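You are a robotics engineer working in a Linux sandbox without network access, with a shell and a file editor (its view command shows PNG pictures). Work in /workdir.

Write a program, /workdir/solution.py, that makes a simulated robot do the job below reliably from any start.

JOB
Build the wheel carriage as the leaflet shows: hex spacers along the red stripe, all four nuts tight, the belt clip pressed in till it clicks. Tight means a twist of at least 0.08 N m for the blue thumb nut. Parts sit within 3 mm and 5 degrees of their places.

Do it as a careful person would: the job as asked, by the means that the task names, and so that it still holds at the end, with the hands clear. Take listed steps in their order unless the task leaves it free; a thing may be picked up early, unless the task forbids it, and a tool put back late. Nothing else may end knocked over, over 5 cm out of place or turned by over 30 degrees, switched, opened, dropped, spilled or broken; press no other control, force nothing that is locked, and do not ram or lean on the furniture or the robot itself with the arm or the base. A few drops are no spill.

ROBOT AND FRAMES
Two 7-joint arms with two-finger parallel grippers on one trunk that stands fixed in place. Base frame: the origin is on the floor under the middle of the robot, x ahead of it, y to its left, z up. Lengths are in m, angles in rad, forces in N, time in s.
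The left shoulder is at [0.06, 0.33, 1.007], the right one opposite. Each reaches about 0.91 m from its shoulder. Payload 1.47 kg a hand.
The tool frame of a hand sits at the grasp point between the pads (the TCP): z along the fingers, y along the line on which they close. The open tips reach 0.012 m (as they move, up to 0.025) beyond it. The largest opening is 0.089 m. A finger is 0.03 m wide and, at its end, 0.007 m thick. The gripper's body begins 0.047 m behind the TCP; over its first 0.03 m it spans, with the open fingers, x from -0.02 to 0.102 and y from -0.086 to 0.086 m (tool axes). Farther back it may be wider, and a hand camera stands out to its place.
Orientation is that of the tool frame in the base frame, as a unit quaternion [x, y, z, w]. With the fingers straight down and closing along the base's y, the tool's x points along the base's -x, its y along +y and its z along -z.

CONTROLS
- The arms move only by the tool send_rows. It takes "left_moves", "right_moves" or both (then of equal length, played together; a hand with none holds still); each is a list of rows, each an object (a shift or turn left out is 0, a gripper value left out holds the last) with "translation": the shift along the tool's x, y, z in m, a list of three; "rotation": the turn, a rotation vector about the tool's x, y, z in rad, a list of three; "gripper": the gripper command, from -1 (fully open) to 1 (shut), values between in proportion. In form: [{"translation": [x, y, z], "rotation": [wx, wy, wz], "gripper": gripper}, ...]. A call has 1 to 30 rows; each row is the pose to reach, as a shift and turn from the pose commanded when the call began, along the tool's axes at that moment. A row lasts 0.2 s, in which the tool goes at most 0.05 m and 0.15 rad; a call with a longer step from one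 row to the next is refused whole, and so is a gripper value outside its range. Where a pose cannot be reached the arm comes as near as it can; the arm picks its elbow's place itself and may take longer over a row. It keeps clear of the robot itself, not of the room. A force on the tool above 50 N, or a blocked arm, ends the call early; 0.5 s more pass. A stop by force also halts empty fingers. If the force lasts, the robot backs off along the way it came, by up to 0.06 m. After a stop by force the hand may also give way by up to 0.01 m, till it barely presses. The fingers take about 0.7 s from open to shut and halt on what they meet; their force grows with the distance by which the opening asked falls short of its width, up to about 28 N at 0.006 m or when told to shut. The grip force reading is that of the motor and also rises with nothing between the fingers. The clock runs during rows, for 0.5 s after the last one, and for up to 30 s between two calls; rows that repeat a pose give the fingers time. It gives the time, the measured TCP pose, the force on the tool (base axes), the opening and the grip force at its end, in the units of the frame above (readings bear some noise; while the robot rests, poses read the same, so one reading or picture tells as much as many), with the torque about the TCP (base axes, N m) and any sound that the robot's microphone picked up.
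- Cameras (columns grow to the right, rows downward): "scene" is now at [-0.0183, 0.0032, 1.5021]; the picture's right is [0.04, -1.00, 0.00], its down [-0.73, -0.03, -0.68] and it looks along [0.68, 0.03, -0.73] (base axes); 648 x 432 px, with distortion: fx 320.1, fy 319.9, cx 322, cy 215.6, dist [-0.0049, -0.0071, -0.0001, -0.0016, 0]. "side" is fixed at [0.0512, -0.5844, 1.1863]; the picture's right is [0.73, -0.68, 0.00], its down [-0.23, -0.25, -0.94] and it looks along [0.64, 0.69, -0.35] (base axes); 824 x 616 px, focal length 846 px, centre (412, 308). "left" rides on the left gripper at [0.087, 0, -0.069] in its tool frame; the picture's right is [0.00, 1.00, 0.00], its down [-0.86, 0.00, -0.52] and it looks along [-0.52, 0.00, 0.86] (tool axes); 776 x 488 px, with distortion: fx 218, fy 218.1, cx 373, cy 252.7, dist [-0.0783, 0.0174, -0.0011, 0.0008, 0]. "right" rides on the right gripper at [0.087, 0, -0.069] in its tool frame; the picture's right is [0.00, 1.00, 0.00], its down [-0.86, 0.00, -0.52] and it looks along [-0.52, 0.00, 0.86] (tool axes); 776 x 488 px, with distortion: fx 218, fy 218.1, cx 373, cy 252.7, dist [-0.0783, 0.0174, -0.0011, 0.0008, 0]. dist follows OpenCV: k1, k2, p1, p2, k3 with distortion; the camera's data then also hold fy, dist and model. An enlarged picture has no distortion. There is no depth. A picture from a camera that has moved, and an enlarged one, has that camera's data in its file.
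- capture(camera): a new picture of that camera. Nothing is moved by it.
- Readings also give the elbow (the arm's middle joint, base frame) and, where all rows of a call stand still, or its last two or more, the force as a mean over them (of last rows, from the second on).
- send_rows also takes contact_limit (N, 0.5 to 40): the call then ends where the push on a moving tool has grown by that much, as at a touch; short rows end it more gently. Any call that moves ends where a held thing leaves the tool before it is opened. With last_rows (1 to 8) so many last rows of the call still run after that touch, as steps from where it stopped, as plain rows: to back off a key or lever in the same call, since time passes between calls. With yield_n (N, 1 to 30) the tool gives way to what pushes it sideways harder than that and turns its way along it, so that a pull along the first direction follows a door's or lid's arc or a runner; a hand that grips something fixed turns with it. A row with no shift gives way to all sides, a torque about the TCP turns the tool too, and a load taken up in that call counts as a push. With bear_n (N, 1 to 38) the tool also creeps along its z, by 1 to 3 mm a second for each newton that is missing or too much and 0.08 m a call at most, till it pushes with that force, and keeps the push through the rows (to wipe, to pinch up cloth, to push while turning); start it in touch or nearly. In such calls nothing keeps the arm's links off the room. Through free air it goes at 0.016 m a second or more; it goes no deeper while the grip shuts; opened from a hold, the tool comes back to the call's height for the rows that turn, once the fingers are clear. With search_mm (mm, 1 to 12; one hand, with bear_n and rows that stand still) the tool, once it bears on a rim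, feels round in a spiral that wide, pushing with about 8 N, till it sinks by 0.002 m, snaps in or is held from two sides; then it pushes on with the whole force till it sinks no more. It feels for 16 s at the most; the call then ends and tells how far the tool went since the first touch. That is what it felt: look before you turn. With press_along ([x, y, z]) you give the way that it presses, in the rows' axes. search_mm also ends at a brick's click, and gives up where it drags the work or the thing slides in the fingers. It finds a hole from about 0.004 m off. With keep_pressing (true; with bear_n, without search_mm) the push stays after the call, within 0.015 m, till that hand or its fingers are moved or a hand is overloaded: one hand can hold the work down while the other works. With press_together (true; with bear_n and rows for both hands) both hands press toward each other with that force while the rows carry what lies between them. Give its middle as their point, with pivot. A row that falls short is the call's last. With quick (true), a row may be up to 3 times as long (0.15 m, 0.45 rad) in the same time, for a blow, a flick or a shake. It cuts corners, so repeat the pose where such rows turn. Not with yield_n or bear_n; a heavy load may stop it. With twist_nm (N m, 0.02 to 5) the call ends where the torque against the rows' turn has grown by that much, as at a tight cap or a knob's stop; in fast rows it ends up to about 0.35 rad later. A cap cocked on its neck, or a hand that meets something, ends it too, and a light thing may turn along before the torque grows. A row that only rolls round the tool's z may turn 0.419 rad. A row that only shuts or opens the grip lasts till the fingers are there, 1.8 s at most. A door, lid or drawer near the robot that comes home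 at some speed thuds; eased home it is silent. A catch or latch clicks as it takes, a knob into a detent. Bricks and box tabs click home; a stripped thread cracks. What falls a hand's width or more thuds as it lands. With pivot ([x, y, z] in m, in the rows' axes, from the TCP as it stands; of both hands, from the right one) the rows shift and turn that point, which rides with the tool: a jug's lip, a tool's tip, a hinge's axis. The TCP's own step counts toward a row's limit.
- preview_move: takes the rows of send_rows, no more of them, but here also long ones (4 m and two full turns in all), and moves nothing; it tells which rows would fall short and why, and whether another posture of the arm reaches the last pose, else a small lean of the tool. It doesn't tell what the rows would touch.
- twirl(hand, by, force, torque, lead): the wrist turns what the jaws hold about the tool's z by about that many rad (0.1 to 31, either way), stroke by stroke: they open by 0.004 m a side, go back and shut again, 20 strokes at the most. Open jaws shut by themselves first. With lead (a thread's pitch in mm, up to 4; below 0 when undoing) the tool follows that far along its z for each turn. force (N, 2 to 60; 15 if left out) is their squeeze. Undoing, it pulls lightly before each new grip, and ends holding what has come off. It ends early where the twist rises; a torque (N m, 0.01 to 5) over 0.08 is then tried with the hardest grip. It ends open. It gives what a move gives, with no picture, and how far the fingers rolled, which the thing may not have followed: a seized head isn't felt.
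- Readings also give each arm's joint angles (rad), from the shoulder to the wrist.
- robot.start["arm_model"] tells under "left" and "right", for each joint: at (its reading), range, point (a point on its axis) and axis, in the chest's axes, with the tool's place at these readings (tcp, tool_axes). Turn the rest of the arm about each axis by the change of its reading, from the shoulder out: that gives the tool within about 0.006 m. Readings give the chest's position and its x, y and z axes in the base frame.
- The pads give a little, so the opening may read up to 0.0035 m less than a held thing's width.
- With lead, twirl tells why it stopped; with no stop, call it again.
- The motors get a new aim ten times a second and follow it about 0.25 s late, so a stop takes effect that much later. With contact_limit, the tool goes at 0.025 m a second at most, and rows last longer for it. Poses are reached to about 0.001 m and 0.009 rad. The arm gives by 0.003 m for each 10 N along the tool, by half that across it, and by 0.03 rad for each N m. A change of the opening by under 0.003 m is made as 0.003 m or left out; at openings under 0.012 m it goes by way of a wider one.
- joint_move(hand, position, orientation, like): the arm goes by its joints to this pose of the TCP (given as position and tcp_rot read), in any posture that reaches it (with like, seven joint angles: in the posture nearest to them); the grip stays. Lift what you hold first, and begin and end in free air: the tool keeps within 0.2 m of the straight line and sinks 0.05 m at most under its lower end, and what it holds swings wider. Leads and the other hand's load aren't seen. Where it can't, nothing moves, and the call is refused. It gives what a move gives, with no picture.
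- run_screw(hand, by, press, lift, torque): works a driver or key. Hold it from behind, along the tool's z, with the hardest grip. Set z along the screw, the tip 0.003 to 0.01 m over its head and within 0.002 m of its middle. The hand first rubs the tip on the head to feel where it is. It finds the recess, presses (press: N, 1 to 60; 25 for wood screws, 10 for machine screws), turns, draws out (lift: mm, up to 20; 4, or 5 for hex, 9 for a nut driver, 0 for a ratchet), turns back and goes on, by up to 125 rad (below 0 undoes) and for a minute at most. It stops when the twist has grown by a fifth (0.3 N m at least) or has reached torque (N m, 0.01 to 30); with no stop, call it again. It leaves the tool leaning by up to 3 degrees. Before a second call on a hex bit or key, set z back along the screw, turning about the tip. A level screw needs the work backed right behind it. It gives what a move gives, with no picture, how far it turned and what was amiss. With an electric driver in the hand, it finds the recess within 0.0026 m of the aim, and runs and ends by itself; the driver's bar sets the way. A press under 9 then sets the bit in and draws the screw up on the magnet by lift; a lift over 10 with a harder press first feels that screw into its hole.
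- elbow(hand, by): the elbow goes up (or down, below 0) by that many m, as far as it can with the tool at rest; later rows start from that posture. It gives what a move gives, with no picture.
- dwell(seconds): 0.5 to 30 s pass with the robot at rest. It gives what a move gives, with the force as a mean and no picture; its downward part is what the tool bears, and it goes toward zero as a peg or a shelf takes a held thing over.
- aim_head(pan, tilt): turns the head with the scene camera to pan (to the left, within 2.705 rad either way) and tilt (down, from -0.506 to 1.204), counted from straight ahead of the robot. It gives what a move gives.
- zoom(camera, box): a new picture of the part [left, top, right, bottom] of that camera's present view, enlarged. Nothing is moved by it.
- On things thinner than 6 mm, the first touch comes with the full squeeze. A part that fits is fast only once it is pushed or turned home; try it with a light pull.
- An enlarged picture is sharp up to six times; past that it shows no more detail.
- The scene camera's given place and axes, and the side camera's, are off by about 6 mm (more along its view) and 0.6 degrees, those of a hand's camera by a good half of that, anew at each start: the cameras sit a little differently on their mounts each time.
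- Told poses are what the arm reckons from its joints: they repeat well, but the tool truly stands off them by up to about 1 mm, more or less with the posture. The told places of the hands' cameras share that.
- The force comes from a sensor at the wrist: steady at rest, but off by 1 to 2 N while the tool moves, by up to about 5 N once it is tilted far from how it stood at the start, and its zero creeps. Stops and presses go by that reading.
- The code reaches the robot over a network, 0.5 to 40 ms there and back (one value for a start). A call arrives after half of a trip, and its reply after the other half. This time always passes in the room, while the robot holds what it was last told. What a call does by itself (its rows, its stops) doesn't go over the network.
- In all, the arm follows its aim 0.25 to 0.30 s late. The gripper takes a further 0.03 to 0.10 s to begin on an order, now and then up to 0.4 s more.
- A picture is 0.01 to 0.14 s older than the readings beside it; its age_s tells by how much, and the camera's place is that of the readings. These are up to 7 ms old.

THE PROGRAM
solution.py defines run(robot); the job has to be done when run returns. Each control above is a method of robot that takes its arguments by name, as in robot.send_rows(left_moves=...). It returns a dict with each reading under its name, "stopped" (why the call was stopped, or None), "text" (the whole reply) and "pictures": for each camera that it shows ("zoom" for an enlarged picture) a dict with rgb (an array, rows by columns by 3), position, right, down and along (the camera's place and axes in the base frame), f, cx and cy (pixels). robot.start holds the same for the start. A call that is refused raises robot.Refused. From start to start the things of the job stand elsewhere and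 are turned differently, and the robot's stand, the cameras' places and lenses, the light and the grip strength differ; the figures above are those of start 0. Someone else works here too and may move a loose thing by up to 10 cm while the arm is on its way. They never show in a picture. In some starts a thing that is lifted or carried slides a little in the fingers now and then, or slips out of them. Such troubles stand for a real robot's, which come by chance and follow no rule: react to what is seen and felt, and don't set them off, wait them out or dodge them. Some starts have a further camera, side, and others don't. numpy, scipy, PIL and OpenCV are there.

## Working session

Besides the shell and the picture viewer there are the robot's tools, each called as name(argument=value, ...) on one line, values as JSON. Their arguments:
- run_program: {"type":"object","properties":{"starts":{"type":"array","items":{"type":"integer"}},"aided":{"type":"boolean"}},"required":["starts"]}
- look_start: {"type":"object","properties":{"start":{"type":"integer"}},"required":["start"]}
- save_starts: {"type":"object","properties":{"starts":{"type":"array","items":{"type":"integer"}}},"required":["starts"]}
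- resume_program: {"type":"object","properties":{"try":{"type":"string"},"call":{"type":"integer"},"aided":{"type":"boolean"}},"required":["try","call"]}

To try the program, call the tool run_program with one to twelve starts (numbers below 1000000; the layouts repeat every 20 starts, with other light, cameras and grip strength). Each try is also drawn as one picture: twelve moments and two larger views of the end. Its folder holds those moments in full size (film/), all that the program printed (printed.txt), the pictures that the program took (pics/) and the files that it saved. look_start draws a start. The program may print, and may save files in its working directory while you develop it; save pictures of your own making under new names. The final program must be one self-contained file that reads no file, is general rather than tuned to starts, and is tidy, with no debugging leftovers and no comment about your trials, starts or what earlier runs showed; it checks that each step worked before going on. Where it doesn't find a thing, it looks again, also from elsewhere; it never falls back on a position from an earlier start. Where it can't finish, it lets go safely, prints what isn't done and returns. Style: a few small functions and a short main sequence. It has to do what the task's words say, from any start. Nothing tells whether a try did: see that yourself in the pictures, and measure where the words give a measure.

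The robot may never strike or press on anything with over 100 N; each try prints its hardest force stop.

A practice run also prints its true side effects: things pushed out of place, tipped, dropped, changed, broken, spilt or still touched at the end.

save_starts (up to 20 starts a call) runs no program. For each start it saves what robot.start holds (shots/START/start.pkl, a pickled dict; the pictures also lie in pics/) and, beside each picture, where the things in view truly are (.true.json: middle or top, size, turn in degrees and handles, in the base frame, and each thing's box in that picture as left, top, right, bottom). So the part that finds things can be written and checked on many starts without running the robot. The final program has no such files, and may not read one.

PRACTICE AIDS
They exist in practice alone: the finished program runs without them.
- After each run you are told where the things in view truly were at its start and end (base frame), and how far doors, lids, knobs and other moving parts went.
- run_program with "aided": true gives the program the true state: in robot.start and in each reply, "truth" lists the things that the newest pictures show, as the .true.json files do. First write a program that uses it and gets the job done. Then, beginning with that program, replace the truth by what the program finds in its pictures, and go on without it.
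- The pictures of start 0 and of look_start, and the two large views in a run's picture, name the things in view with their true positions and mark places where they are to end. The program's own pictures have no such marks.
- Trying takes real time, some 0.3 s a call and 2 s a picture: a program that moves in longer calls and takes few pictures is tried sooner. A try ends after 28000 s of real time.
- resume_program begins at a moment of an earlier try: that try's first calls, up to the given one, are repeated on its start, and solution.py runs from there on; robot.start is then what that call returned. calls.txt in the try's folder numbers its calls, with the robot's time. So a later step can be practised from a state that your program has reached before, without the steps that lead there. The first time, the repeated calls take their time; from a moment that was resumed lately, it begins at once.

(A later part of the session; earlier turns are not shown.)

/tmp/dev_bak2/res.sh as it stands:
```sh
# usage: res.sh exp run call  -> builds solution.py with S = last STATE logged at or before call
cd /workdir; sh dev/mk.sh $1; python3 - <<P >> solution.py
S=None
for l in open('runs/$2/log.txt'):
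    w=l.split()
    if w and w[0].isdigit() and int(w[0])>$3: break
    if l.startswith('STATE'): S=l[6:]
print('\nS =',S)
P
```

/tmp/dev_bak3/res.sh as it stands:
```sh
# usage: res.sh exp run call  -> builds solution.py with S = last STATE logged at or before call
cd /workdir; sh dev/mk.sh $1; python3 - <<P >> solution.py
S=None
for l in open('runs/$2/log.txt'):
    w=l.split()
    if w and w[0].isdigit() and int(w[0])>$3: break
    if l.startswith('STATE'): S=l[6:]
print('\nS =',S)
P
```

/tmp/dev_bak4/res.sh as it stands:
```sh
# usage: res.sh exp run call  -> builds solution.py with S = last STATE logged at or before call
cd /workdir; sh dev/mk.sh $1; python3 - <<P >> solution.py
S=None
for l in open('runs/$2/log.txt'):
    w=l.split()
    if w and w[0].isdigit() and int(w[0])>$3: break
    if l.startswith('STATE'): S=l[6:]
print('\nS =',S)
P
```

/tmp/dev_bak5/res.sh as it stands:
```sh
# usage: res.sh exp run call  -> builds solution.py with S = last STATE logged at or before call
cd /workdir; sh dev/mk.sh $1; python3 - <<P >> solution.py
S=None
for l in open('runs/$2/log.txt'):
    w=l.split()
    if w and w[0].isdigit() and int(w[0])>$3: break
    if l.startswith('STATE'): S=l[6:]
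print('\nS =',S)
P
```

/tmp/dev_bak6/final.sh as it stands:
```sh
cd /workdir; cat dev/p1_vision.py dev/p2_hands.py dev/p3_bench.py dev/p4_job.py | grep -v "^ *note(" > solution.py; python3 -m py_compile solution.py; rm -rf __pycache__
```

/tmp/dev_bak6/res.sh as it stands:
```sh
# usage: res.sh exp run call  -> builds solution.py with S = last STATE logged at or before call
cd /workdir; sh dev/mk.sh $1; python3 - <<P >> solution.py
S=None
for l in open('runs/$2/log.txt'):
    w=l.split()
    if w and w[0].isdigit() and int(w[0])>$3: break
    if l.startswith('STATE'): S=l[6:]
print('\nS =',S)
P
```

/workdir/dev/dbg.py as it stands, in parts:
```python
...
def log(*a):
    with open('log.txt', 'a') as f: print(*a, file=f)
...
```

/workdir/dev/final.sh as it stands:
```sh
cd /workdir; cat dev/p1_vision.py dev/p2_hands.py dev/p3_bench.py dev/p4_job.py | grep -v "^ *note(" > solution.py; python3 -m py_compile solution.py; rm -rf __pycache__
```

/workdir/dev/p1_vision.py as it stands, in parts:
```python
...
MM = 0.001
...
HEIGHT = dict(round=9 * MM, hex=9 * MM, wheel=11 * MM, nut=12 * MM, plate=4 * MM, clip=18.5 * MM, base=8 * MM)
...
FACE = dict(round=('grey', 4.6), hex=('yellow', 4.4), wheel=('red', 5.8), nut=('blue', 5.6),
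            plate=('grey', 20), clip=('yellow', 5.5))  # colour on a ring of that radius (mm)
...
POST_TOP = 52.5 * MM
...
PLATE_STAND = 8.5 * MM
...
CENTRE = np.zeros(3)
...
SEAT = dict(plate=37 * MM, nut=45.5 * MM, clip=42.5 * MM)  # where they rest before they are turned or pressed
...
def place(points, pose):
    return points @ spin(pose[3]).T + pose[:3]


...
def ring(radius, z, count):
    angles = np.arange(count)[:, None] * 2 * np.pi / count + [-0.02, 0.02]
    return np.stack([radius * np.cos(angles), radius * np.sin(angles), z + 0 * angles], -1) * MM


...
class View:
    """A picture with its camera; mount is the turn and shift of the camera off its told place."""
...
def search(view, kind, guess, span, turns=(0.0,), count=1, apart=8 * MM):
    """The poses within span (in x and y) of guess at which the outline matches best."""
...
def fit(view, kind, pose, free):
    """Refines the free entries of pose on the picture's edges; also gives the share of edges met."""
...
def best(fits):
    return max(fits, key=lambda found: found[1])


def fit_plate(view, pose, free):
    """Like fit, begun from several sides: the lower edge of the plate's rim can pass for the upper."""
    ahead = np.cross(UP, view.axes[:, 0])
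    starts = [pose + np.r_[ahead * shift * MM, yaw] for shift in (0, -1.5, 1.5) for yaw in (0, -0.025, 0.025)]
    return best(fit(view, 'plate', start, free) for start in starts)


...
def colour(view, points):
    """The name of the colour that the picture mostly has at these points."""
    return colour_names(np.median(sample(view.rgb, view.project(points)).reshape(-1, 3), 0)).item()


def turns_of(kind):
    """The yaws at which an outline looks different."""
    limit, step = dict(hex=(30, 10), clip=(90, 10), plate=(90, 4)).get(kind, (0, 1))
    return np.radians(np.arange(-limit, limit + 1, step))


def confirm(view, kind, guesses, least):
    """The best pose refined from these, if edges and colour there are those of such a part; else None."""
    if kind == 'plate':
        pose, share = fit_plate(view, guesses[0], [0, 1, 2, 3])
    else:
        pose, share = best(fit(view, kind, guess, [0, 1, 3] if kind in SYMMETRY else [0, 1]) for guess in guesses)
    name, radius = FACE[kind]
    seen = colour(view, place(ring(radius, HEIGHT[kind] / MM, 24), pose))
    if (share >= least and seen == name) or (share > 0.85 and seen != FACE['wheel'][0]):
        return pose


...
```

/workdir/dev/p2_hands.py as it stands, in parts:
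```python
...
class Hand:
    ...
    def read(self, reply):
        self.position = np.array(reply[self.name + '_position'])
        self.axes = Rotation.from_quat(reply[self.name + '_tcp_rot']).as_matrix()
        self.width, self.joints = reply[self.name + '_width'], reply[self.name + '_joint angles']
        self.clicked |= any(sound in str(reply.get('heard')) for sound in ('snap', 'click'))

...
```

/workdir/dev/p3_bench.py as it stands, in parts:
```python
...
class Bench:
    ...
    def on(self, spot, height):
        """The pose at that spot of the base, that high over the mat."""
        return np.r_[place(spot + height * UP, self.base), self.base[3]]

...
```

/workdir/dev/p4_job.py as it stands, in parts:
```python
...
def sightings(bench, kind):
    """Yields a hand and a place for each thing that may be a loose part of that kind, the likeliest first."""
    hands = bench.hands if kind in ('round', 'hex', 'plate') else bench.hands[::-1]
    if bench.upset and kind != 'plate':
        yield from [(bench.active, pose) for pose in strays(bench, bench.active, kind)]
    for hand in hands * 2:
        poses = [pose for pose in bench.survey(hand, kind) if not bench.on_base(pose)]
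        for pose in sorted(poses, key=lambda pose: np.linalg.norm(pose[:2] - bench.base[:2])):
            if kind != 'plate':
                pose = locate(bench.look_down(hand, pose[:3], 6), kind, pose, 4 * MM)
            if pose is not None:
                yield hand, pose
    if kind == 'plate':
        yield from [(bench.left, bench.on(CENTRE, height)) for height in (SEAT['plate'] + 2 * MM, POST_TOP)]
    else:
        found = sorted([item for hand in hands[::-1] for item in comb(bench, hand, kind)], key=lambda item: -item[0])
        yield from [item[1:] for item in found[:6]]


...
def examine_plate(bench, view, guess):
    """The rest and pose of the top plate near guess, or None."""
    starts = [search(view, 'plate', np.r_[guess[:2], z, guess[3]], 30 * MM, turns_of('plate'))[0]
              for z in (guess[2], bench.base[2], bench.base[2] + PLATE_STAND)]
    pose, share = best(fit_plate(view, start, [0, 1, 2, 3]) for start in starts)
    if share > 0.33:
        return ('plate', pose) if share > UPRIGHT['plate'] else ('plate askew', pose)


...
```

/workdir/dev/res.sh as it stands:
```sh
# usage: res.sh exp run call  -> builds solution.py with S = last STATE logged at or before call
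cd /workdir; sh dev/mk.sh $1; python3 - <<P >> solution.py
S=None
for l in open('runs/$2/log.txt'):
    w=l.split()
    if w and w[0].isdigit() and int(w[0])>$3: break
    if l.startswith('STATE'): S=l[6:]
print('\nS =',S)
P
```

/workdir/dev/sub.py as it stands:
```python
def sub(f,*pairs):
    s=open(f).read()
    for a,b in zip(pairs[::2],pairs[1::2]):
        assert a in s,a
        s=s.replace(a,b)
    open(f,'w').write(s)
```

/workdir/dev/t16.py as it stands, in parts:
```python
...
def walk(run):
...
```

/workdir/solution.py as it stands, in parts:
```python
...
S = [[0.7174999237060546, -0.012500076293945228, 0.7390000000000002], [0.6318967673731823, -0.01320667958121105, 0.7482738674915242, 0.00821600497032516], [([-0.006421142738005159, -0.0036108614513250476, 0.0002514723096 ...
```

resume_program(try="029_start20", call=728)

```text
start 20: the program ran to its end; ended at 1724 s after 251 calls; force stops 0; side effects: none; picture: runs/030_start20/film.png
truly, at the start (base frame, m): carriage base plate middle [0.735, -0.013, 0.774], turned -90.0 degrees; round spacer middle [0.62, 0.082, 0.752], turned -90.0 degrees; round spacer middle [0.619, 0.174, 0.752], turned -90.0 degrees; black guide wheel middle [0.625, -0.103, 0.753], turned -90.0 degrees; round spacer middle [0.62, 0.128, 0.752], turned -90.0 degrees; round spacer middle [0.619, 0.22, 0.752], turned -90.0 degrees; black guide wheel middle [0.625, -0.158, 0.753], turned -90.0 degrees; brass hex spacer middle [0.675, 0.082, 0.752], turned -90.0 degrees; brass hex spacer middle [0.674, 0.174, 0.752], turned -90.0 degrees; black guide wheel middle [0.625, -0.213, 0.753], turned -90.0 degrees; brass hex spacer middle [0.675, 0.128, 0.752], turned -90.0 degrees; brass hex spacer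 middle [0.674, 0.22, 0.752], turned -90.0 degrees; black guide wheel middle [0.625, -0.268, 0.753], turned -90.0 degrees; carriage top plate middle [0.789, 0.162, 0.762], turned -90.0 degrees; blue thumb nut middle [0.69, -0.108, 0.754], turned -90.0 degrees; blue thumb nut middle [0.69, -0.16, 0.754], turned -90.0 degrees
truly, at the end (base frame, m): carriage base plate middle [0.626, -0.014, 0.774], turned -84.0 degrees; round spacer middle [0.603, 0.016, 0.76], turned -65.0 degrees; round spacer middle [0.603, 0.015, 0.78], turned -70.0 degrees; black guide wheel middle [0.642, 0.019, 0.77], turned 109.0 degrees; round spacer middle [0.61, -0.049, 0.76], turned -68.0 degrees; round spacer middle [0.61, -0.049, 0.78], turned -68.0 degrees; black guide wheel middle [0.649, -0.044, 0.77], turned -101.0 degrees; brass hex spacer middle [0.643, 0.019, 0.76], turned -85.0 degrees; brass hex spacer middle [0.65, -0.044, 0.76], turned -82.0 degrees; black guide wheel middle [0.603, 0.016, 0.77], turned -91.0 degrees; brass hex spacer middle [0.649, -0.044, 0.78], turned -27.0 degrees; brass hex spacer middle [0.643, 0.019, 0.78], turned -84.0 degrees; black guide wheel middle [0.61, -0.049, 0.77], turned 8.0 degrees; carriage top plate middle [0.662, -0.005, 0.777], turned -85.0 degrees; blue thumb nut middle [0.69, -0.108, 0.754], turned -90.0 degrees; blue thumb nut middle [0.69, -0.16, 0.754], turned -90.0 degrees
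Setback in fitting the top plate: resumed after a slip.
Setback in fitting the top plate: the grip missed the plate askew.
Setback in fitting the top plate: the fingers met something beside the plate askew.
Setback in fitting the top plate: the grip missed the plate askew.
Setback in fitting the top plate: the fingers met something beside the plate askew.
Setback in fitting the top plate: the fingers met something beside the plate askew.
Setback in fitting the top plate: the fingers met something beside the plate askew.
Setback in fitting the top plate: no plate is to be seen.
Setback in fitting the top plate: no plate is to be seen.
Setback in fitting the top plate: the grip missed the plate askew.
False
```

```bash
cd /workdir; grep -n "" runs/030_start20/log.txt | awk -F: '$1<175' | grep -v "fit plate.*share 0.[01]" | cut -d: -f2- | cut -c1-165 | head -120
```

```text
1 capture left 
2 capture right 
3 dwell right 0 {'seconds': 0.5} p [577.6, -262.6, 959.2] e [-5.4, 0.0, 0.0] F [-0.8, 0.4, 0.6] T [-0.04, -0.12, -0.01] w 88.8 0.0 el [0.17, -0.34, 1.29] q7 -2.838 t
== 14 first ('plate',)
STATE [[0.7174999237060546, -0.012500076293945228, 0.7390000000000002], [0.6318967673731823, -0.01320667958121105, 0.7482738674915242, 0.00821600497032516], [([-0.00
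4 send_rows left 11  p [657.1, 147.0, 959.1] e [0.2, -14.9, -0.0] F [-0.6, -0.5, 0.7] T [0.09, -0.06, 0.02] w 88.8 0.2 el [0.21, 0.31, 1.26] q7 -2.641 t 1138.0 real 
5 zoom left 
  NOTE SETBACK fitting the top plate resumed after a slip
6 capture left 
7 capture scene 
8 send_rows left 1  p [657.1, 147.0, 959.0] e [0.2, -14.9, -0.0] F [-0.6, -0.5, 0.8] T [0.08, -0.05, 0.01] w 88.8 0.1 el [0.21, 0.31, 1.26] q7 -2.641 t 1138.9 real 1
9 send_rows right 1  p [577.6, -262.6, 959.2] e [-5.4, 0.0, 0.0] F [-0.7, 0.1, 0.2] T [0.02, -0.1, -0.01] w 88.8 0.0 el [0.17, -0.34, 1.29] q7 -2.838 t 1139.7 real 1
10 send_rows left 11  p [631.7, -12.6, 848.0] e [0.2, 0.1, -0.1] F [-0.4, 0.0, 0.7] T [0.02, -0.05, 0.0] w 88.8 0.1 el [0.3, 0.24, 1.16] q7 -2.436 t 1142.4 real 1275
11 zoom left 
    fit posts [632.14, -13.32, 748.53, 0.45] share 0.14
    fit posts [627.95, -11.09, 749.46, 2.07] share 0.19
12 send_rows left 11  p [656.9, 146.8, 959.9] e [-0.0, -15.1, 0.4] F [-0.5, -0.5, 0.6] T [0.07, -0.05, 0.01] w 88.8 0.1 el [0.21, 0.31, 1.26] q7 -2.628 t 1145.6 real
13 zoom left 
14 zoom left 
15 send_rows left 8  p [578.0, 237.5, 959.4] e [5.7, 0.1, -0.1] F [-0.4, -0.5, 0.7] T [0.08, -0.06, 0.0] w 88.8 0.0 el [0.17, 0.33, 1.28] q7 -2.801 t 1148.6 real 128
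16 send_rows right 8  p [657.8, -172.1, 959.0] e [-0.3, -15.1, 0.3] F [-0.5, 0.8, 0.3] T [-0.08, -0.06, -0.04] w 88.8 0.1 el [0.21, -0.33, 1.26] q7 -2.655 t 1150.7 r
17 zoom right 
18 zoom right 
19 send_rows left 1  p [578.1, 237.4, 959.4] e [5.7, 0.1, -0.1] F [-0.4, -0.4, 0.7] T [0.07, -0.06, 0.0] w 88.8 0.1 el [0.17, 0.33, 1.28] q7 -2.801 t 1152.2 real 128
20 send_rows right 1  p [657.7, -172.2, 959.0] e [-0.3, -15.1, 0.3] F [-0.4, 0.7, 0.4] T [-0.07, -0.03, -0.04] w 88.8 0.1 el [0.21, -0.33, 1.26] q7 -2.655 t 1153.0 r
21 send_rows right 8  p [578.2, -263.3, 959.9] e [-5.6, -0.0, -0.2] F [-0.4, 0.2, 0.3] T [-0.01, -0.04, -0.01] w 88.8 0.0 el [0.17, -0.34, 1.28] q7 -2.831 t 1155.1 r
22 send_rows left 8  p [657.2, 147.3, 958.6] e [0.1, -14.8, 0.1] F [-0.7, -0.7, 0.9] T [0.1, -0.06, 0.02] w 88.8 0.0 el [0.21, 0.32, 1.26] q7 -2.632 t 1157.3 real 12
23 zoom left 
24 send_rows left 8  p [577.5, 238.1, 959.5] e [5.5, 0.1, -0.2] F [-0.4, -0.3, 0.5] T [0.04, -0.06, 0.0] w 88.8 0.0 el [0.17, 0.33, 1.28] q7 -2.806 t 1165.3 real 130
25 send_rows right 8  p [656.2, -172.1, 958.5] e [0.2, -14.8, -0.0] F [-1.0, 0.6, 0.4] T [-0.06, -0.13, -0.03] w 88.8 0.0 el [0.21, -0.33, 1.26] q7 -2.658 t 1167.5 r
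26 zoom right 
27 send_rows right 22  p [691.2, -319.1, 847.2] e [-90.1, 0.0, 0.2] F [-1.1, 0.4, 0.4] T [-0.03, -0.15, 0.0] w 28.9 0.0 el [0.28, -0.35, 1.2] q7 -1.466 t 1178.9 real
28 zoom right 
    fit plate [664.02, -331.75, 754.09, -179.99] share 0.34
    fit plate [664.02, -331.74, 754.14, -179.99] share 0.34
    fit plate [663.7, -331.42, 747.02, -180.04] share 0.21
    fit plate [664.02, -331.77, 754.06, -179.99] share 0.34
    fit plate [664.07, -335.8, 742.67, -180.0] share 0.34
    fit plate [663.96, -330.03, 758.98, -180.01] share 0.35
    fit plate [663.97, -330.04, 758.95, -180.01] share 0.35
    fit plate [663.96, -330.03, 758.97, -180.02] share 0.35
    fit plate [663.68, -332.61, 760.06, -180.06] share 0.34
    fit plate [663.7, -335.56, 752.02, -180.06] share 0.34
    fit plate [663.7, -333.27, 758.14, -180.06] share 0.34
    fit plate [664.02, -332.3, 752.59, -180.0] share 0.34
    fit plate [663.96, -330.03, 758.97, -180.02] share 0.35
29 zoom right 
  NOTE grip plate askew (np.float64(3.14), np.float64(-0.0), np.float64(-0.0))
30 send_rows right 21  p [664.1, -330.1, 848.3] e [179.8, 0.1, 0.1] F [-0.9, 0.5, 0.2] T [-0.04, -0.12, -0.01] w 28.9 0.0 el [0.26, -0.32, 1.23] q7 -0.026 t 1187.5 r
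31 send_rows right 19 {'contact_limit': 3} p [664.1, -330.0, 789.0] e [-179.7, -0.0, 0.1] F [-0.5, 0.2, 0.3] T [0.0, -0.07, -0.01] w 28.9 0.0 el [0.28, -0.32, 1.21] 
32 send_rows right 1  p [664.1, -330.0, 789.1] e [-179.7, -0.0, 0.1] F [-0.5, 0.1, 0.3] T [0.02, -0.07, -0.01] w 0.0 22.9 el [0.28, -0.32, 1.21] q7 -0.038 t 1193.0 r
  NOTE SETBACK fitting the top plate the grip missed the plate askew
33 capture right 
34 capture scene 
35 send_rows left 1  p [577.5, 238.1, 959.4] e [5.5, 0.1, -0.2] F [-0.3, -0.4, 0.3] T [0.06, -0.04, 0.0] w 88.8 0.0 el [0.17, 0.33, 1.28] q7 -2.806 t 1193.9 real 133
36 send_rows right 1  p [664.1, -330.0, 789.1] e [-179.7, -0.0, 0.1] F [-0.5, 0.3, 0.3] T [0.0, -0.07, -0.01] w 8.1 0.1 el [0.28, -0.32, 1.21] q7 -0.038 t 1194.9 rea
37 send_rows right 10  p [664.2, -330.3, 847.5] e [-179.7, -0.0, 0.1] F [-0.4, 0.4, 0.3] T [-0.03, -0.06, 0.0] w 8.1 0.1 el [0.26, -0.32, 1.23] q7 -0.035 t 1197.5 re
38 send_rows right 21  p [648.5, -172.0, 847.8] e [-90.0, 0.0, -0.2] F [-0.6, 0.4, 0.5] T [-0.03, -0.09, -0.02] w 88.8 0.1 el [0.27, -0.3, 1.22] q7 -1.204 t 1202.2 r
39 send_rows right 22  p [630.8, -13.4, 848.6] e [0.5, 0.2, 0.0] F [-0.5, 0.5, 0.4] T [-0.04, -0.07, -0.01] w 88.8 0.0 el [0.3, -0.27, 1.17] q7 -2.421 t 1207.2 real 
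40 zoom right 
    fit posts [632.67, -13.27, 745.56, 0.27] share 0.16
    fit posts [626.88, -10.42, 747.74, 0.67] share 0.19
41 send_rows right 15  p [578.6, -262.9, 957.7] e [-5.6, -0.2, 0.4] F [-0.5, 0.2, 0.1] T [0.01, -0.08, -0.01] w 88.8 0.0 el [0.17, -0.35, 1.28] q7 -2.82 t 1211.1 rea
42 send_rows left 8  p [658.2, 147.4, 958.7] e [0.1, -14.9, -0.0] F [-0.5, -0.5, 0.6] T [0.08, -0.04, 0.02] w 88.8 0.0 el [0.21, 0.32, 1.26] q7 -2.63 t 1213.3 real 1
43 zoom left 
44 zoom left 
45 send_rows left 8  p [577.0, 238.0, 959.4] e [5.6, -0.1, 0.1] F [-0.3, -0.3, 0.7] T [0.05, -0.05, 0.0] w 88.8 0.0 el [0.17, 0.33, 1.28] q7 -2.798 t 1216.2 real 135
46 send_rows right 8  p [656.9, -172.6, 958.3] e [0.1, -14.7, -0.3] F [-0.6, 0.6, 0.2] T [-0.05, -0.08, -0.04] w 88.8 0.1 el [0.21, -0.34, 1.26] q7 -2.634 t 1218.4 r
47 zoom right 
48 zoom right 
49 send_rows left 1  p [577.0, 237.9, 959.3] e [5.6, -0.1, 0.1] F [-0.3, -0.2, 0.5] T [0.05, -0.05, 0.0] w 88.8 0.1 el [0.17, 0.33, 1.28] q7 -2.798 t 1220.0 real 135
50 send_rows right 1  p [656.8, -172.6, 958.4] e [0.1, -14.7, -0.3] F [-0.5, 0.6, 0.1] T [-0.06, -0.06, -0.04] w 88.8 0.1 el [0.21, -0.34, 1.26] q7 -2.634 t 1220.8 r
51 send_rows right 8  p [577.5, -262.6, 959.1] e [-5.6, -0.1, 0.3] F [-1.1, 0.0, 0.2] T [0.03, -0.17, -0.02] w 88.8 0.1 el [0.17, -0.35, 1.28] q7 -2.822 t 1222.9 rea
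52 send_rows left 8  p [657.7, 147.6, 959.6] e [-0.3, -14.8, 0.1] F [-0.4, -0.5, 0.8] T [0.08, -0.02, 0.01] w 88.8 0.0 el [0.22, 0.32, 1.26] q7 -2.637 t 1225.1 real 
53 zoom left 
54 send_rows left 8  p [577.0, 237.2, 958.5] e [5.8, -0.3, -0.1] F [-0.2, -0.1, 0.7] T [0.03, -0.04, 0.0] w 88.8 0.1 el [0.17, 0.33, 1.28] q7 -2.794 t 1233.1 real 13
55 send_rows right 8  p [657.8, -172.4, 958.6] e [-0.1, -14.8, -0.1] F [-0.7, 0.2, 0.4] T [0.01, -0.09, -0.02] w 88.8 0.0 el [0.21, -0.34, 1.26] q7 -2.628 t 1235.3 r
56 zoom right 
57 send_rows right 8  p [577.4, -263.1, 959.0] e [-5.6, -0.2, -0.1] F [-0.4, 0.5, 0.1] T [-0.05, -0.06, -0.01] w 88.8 0.1 el [0.17, -0.35, 1.28] q7 -2.817 t 1243.9 r
58 send_rows left 8  p [657.7, 147.7, 958.7] e [0.1, -14.6, -0.1] F [-0.6, -0.4, 0.8] T [0.05, -0.06, 0.01] w 88.8 0.0 el [0.21, 0.32, 1.26] q7 -2.634 t 1246.1 real 
59 zoom left 
60 send_rows left 8  p [577.3, 238.2, 959.9] e [5.8, -0.2, 0.3] F [-0.4, -0.4, 0.2] T [0.06, -0.06, 0.0] w 88.8 0.0 el [0.17, 0.33, 1.28] q7 -2.791 t 1254.3 real 140
61 send_rows right 8  p [657.4, -172.4, 958.7] e [-0.1, -14.7, 0.3] F [-0.4, 0.5, 0.1] T [-0.04, -0.04, -0.04] w 88.8 0.0 el [0.21, -0.34, 1.26] q7 -2.635 t 1256.5 r
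62 zoom right 
63 send_rows right 8  p [577.8, -262.3, 960.0] e [-5.7, 0.1, -0.2] F [-0.5, 0.2, 0.2] T [0.0, -0.07, -0.02] w 88.8 0.1 el [0.17, -0.35, 1.28] q7 -2.815 t 1264.9 real
64 send_rows left 15  p [630.8, -14.1, 848.4] e [0.5, 0.3, 0.0] F [-0.4, -0.2, 0.4] T [0.02, -0.06, 0.0] w 28.9 0.0 el [0.3, 0.24, 1.16] q7 -2.421 t 1268.4 real 1420
65 zoom left 
    fit plate [620.81, -23.6, 787.31, -89.93] share 0.23
    fit plate [621.01, -23.47, 789.58, -89.9] share 0.25
    fit plate [627.86, -17.09, 749.61, 1.85] share 0.24
    fit plate [628.65, -17.45, 748.5, 0.08] share 0.29
    fit plate [628.85, -17.66, 747.51, 2.34] share 0.22
    fit plate [629.95, -17.76, 746.34, 2.15] share 0.21
    fit plate [629.41, -17.34, 747.69, 2.69] share 0.22
    fit plate [627.63, -17.65, 748.86, 0.62] share 0.24
    fit plate [628.7, -17.34, 745.59, 0.49] share 0.23
    fit plate [659.91, 15.9, 754.54, 0.46] share 0.40
    fit plate [659.89, 15.89, 754.57, 0.45] share 0.40
    fit plate [663.77, 16.57, 752.73, 0.16] share 0.38
    fit plate [664.15, 16.74, 752.21, 0.15] share 0.34
    fit plate [661.08, 15.32, 756.67, 0.2] share 0.36
    fit plate [659.92, 15.9, 754.54, 0.46] share 0.40
    fit plate [659.93, 15.91, 754.52, 0.45] share 0.39
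    fit plate [659.95, 15.92, 754.49, 0.45] share 0.39
66 zoom left 
  NOTE grip plate askew (np.float64(0.01), np.float64(-0.0), 10.5)
67 send_rows left 5  p [670.9, 16.5, 848.3] e [0.5, -0.1, -0.0] F [0.0, -0.4, 0.4] T [0.06, -0.01, 0.0] w 28.9 0.0 el [0.31, 0.24, 1.14] q7 -2.505 t 1274.3 real 1430
68 send_rows left 21 {'contact_limit': 3} p [671.7, 15.9, 827.8] e [0.5, 0.0, 0.0] F [1.0, -0.4, 1.3] T [0.0, -0.03, 0.03] w 28.9 0.2 el [0.31, 0.24, 1.13] q7 -2.501
  NOTE SETBACK fitting the top plate the fingers met something beside the plate askew
69 capture left 
70 capture scene 
71 send_rows left 1  p [670.5, 15.7, 828.7] e [0.3, 0.0, 0.0] F [-0.1, -0.3, 0.4] T [0.05, -0.01, 0.0] w 35.9 0.1 el [0.32, 0.24, 1.13] q7 -2.499 t 1277.8 real 1445 
72 send_rows left 6  p [670.3, 16.2, 848.5] e [0.3, -0.1, -0.0] F [-0.3, -0.4, 0.6] T [0.07, -0.05, -0.01] w 35.9 0.1 el [0.31, 0.24, 1.14] q7 -2.505 t 1279.6 real 1
73 send_rows right 1  p [577.9, -262.3, 960.0] e [-5.7, 0.1, -0.2] F [-0.7, 0.2, 0.3] T [0.0, -0.1, -0.01] w 88.8 0.1 el [0.17, -0.35, 1.28] q7 -2.815 t 1280.3 real 
74 send_rows left 5  p [631.9, -13.3, 848.3] e [0.5, 0.0, 0.0] F [-0.2, -0.2, 0.2] T [0.05, -0.03, 0.01] w 88.8 0.1 el [0.3, 0.24, 1.16] q7 -2.417 t 1281.9 real 1464
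75 zoom left 
    fit posts [633.2, -13.34, 747.62, 0.91] share 0.12
    fit posts [628.16, -12.55, 748.0, 4.67] share 0.38
76 send_rows left 11  p [658.4, 147.7, 959.1] e [0.0, -14.7, -0.4] F [-0.5, -0.6, 0.8] T [0.08, -0.05, 0.03] w 88.8 0.0 el [0.22, 0.32, 1.26] q7 -2.632 t 1285.1 real
77 zoom left 
```

```bash
cd /workdir; python3 dev/lm.py 030_start20 2 0.8 11 28 65 66; grep -n "fit plate" runs/030_start20/log.txt | awk '{print $NF}' | sort -r | head -3
```

```text
0.42
0.41
0.41
```

View /workdir/dev/m.png

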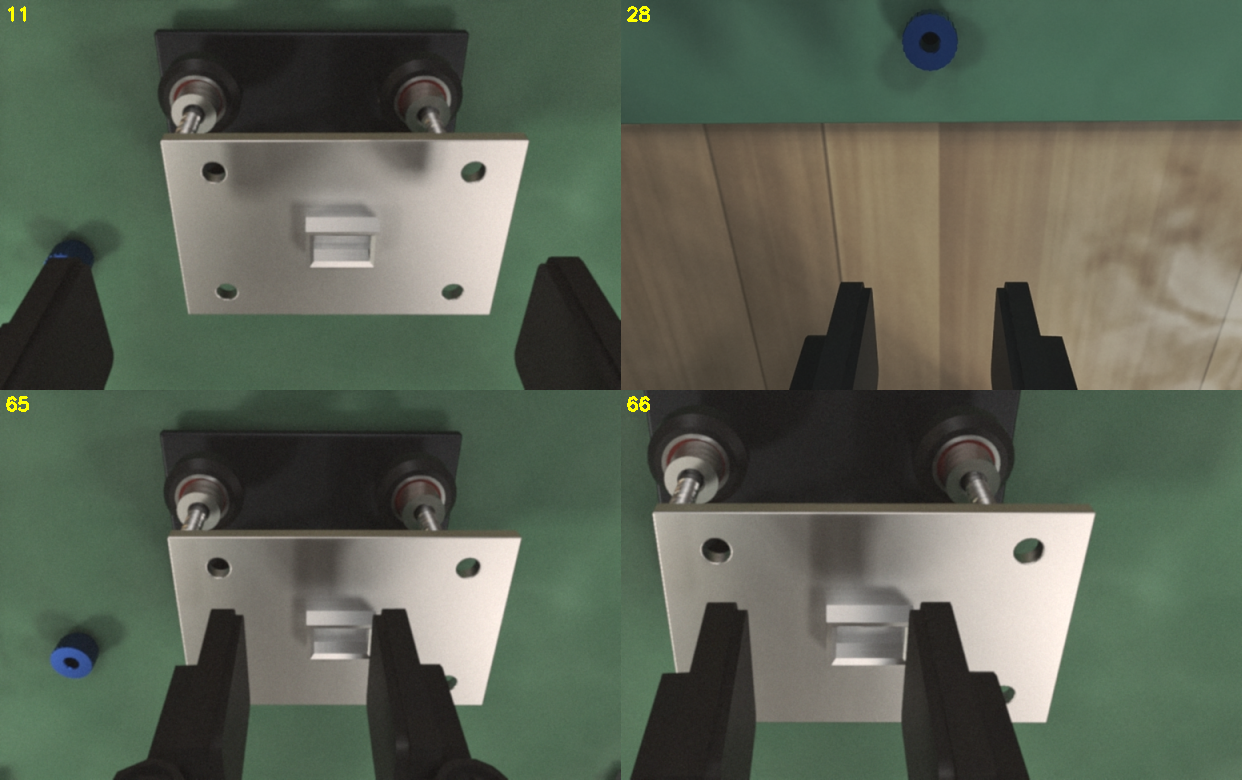

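```bash
cd /workdir; python3 - <<'P'
import sys; sys.path.insert(0,'dev')
from sub import sub
sub('dev/p4_job.py','''    starts = [search(view, 'plate', np.r_[guess[:2], z, guess[3]], 30 * MM, turns_of('plate'))[0]
              for z in (guess[2], bench.base[2], bench.base[2] + PLATE_STAND)]
    pose, share = best(fit_plate(view, start, [0, 1, 2, 3]) for start in starts)
    if share > 0.33:
''','''    levels = bench.base[2] + np.array([0, PLATE_STAND, SEAT['plate'] + 4 * MM, POST_TOP])
    starts = [search(view, 'plate', np.r_[guess[:2], z, guess[3]], 30 * MM, turns_of('plate'))[0] for z in levels]
    pose, share = best(fit_plate(view, start, [0, 1, 2, 3]) for start in starts)
    if share > 0.85 or (share > 0.36 and face_colour(view, 'plate', pose) == 'grey'):
''','''        yield from [(bench.left, bench.on(CENTRE, height)) for height in (SEAT['plate'] + 2 * MM, POST_TOP)]
''','''        yield bench.left, bench.on(CENTRE, SEAT['plate'])
''')
sub('dev/p1_vision.py','''    name, radius = FACE[kind]
    seen = colour(view, place(ring(radius, HEIGHT[kind] / MM, 24), pose))
    if (share >= least and seen == name) or''','''    seen = face_colour(view, kind, pose)
    if (share >= least and seen == FACE[kind][0]) or''','''def turns_of(kind):''','''def face_colour(view, kind, pose):
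    return colour(view, place(ring(FACE[kind][1], HEIGHT[kind] / MM, 24), pose))


def turns_of(kind):''')
P
sh dev/final.sh; cat > dev/t18.py <<'P'
import sys; sys.path.insert(0,'dev'); sys.path.insert(0,'.')
import glob, re, numpy as np, solution as S, lm
from types import SimpleNamespace as N
def state(run):
    for l in open(f'runs/{run}/log.txt'):
        if l.startswith('STATE'): s=eval(l[6:])
        if l.startswith('== 15'): break
    return s
def go(run,n,hand,guess):
    s=state(run); v=S.View(lm.pic(run,n),np.array(s[2][hand][0])); b=N(base=np.array(s[1]))
    g=np.array(guess) if guess is not None else np.r_[b.base[:2],b.base[2]+0.037,b.base[3]]
    r=S.examine_plate(b,v,g)
    print(run,n,r and (r[0],np.round(r[1]*[1e3,1e3,1e3,57.3],1), round(S.fit(v,'plate',r[1],[0,1,2,3])[1],2), S.face_colour(v,'plate',r[1])))
go('030_start20',65,0,None); go('030_start20',28,1,[.691,-.319,.756,-1.57])
for run in sorted(x.split('/')[1] for x in glob.glob('runs/02[489]_*/log.txt')):
    L=open(f'runs/{run}/log.txt').read().split('\n')
    for i,l in enumerate(L):
        if 'NOTE grip plate' in l:
            z=[x for x in L[:i] if ' zoom ' in x][-1]; m=[x for x in L[:i] if 'send_rows' in x][-1]
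            p=eval(re.search(r' p (\[.*?\])',m).group(1))
            go(run,int(z.split()[0]),0 if 'left' in z else 1,[p[0]/1e3,p[1]/1e3,0.756,0]); break
P
python3 dev/t18.py; rm -rf __pycache__
```

```text
030_start20 65 ('plate', array([ 6.376e+02, -5.200e+00,  8.004e+02,  3.000e-01]), np.float64(0.74), 'grey')
030_start20 28 None
028_start22 294 ('plate', array([ 7.980e+02,  1.727e+02,  7.570e+02, -3.000e-01]), np.float64(1.0), 'grey')
028_start23 308 ('plate', array([ 7.952e+02,  1.718e+02,  7.569e+02, -6.000e-01]), np.float64(0.99), 'grey')
028_start24 325 ('plate', array([805.9, 184.3, 756.3,  -0. ]), np.float64(1.0), 'grey')
028_start25 304 ('plate', array([ 7.894e+02,  1.600e+02,  7.578e+02, -5.000e-01]), np.float64(0.94), 'grey')
028_start27 344 ('plate', array([802. , 177.1, 756.9,  -3.9]), np.float64(1.0), 'grey')
028_start28 304 ('plate', array([804.4, 181. , 756.7,  -2.3]), np.float64(0.99), 'grey')
029_start19 296 ('plate', array([798.1, 180.5, 756.9,  -1.1]), np.float64(0.99), 'grey')
029_start20 714 ('plate', array([7.902e+02, 1.626e+02, 7.571e+02, 3.000e-01]), np.float64(1.0), 'grey')
```

```bash
cd /workdir; sh dev/res.sh cont_up 029_start20 728
```

```text
(no output)
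```

resume_program(try="029_start20", call=728)

```text
start 20: the program ran to its end; ended at 1218 s after 48 calls; force stops 0; side effects: none; picture: runs/031_start20/film.png
truly, at the start (base frame, m): carriage base plate middle [0.735, -0.013, 0.774], turned -90.0 degrees; round spacer middle [0.62, 0.082, 0.752], turned -90.0 degrees; round spacer middle [0.619, 0.174, 0.752], turned -90.0 degrees; black guide wheel middle [0.625, -0.103, 0.753], turned -90.0 degrees; round spacer middle [0.62, 0.128, 0.752], turned -90.0 degrees; round spacer middle [0.619, 0.22, 0.752], turned -90.0 degrees; black guide wheel middle [0.625, -0.158, 0.753], turned -90.0 degrees; brass hex spacer middle [0.675, 0.082, 0.752], turned -90.0 degrees; brass hex spacer middle [0.674, 0.174, 0.752], turned -90.0 degrees; black guide wheel middle [0.625, -0.213, 0.753], turned -90.0 degrees; brass hex spacer middle [0.675, 0.128, 0.752], turned -90.0 degrees; brass hex spacer middle [0.674, 0.22, 0.752], turned -90.0 degrees; black guide wheel middle [0.625, -0.268, 0.753], turned -90.0 degrees; carriage top plate middle [0.789, 0.162, 0.762], turned -90.0 degrees; blue thumb nut middle [0.69, -0.108, 0.754], turned -90.0 degrees; blue thumb nut middle [0.69, -0.16, 0.754], turned -90.0 degrees
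truly, at the end (base frame, m): carriage base plate middle [0.631, -0.014, 0.774], turned -90.0 degrees; round spacer middle [0.611, 0.019, 0.76], turned -71.0 degrees; round spacer middle [0.611, 0.018, 0.78], turned -76.0 degrees; black guide wheel middle [0.651, 0.018, 0.77], turned 102.0 degrees; round spacer middle [0.611, -0.046, 0.76], turned -73.0 degrees; round spacer middle [0.611, -0.045, 0.78], turned -84.0 degrees; black guide wheel middle [0.651, -0.046, 0.77], turned -101.0 degrees; brass hex spacer middle [0.651, 0.018, 0.76], turned -91.0 degrees; brass hex spacer middle [0.651, -0.046, 0.76], turned -89.0 degrees; black guide wheel middle [0.611, 0.018, 0.77], turned -97.0 degrees; brass hex spacer middle [0.651, 0.018, 0.78], turned -91.0 degrees; black guide wheel middle [0.611, -0.046, 0.77], turned 2.0 degrees; carriage top plate middle [0.632, -0.013, 0.79], turned -90.0 degrees; blue thumb nut middle [0.69, -0.108, 0.754], turned -90.0 degrees; blue thumb nut middle [0.69, -0.16, 0.754], turned -90.0 degrees; blue thumb nut middle [0.69, -0.212, 0.754], turned -90.0 degrees
Setback in fitting the top plate: resumed after a slip.
True
```

```bash
cd /workdir; sh dev/final.sh; cp -r dev /tmp/dev_bak7 2>/dev/null; wc -l solution.py; awk 'length>120 {print FNR}' solution.py; grep -n "note(\|open(\|truth\|log(" solution.py; python3 -m pyflakes solution.py 2>&1 | head; python3 - <<'P'
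import ast,re
s=open('/workdir/solution.py').read(); t=ast.parse(s)
names=[n.name for n in ast.walk(t) if isinstance(n,(ast.FunctionDef,ast.ClassDef))]+[x.id for n in t.body if isinstance(n,ast.Assign) for x in n.targets if isinstance(x,ast.Name)]
print([n for n in names if len(re.findall(r'\b'+n+r'\b',s))<2])
P
md5sum solution.py
```

```text
1194 solution.py
308:    ratio = np.log((near + 10.0) / (around + 10.0))
716:    return np.mean(abs(np.log((now + 20.0) / (then + 20.0))).max(2))
python3.13: No module named pyflakes
[]
f2fdeed5e650f566057ccaa261bac36f  solution.py
```

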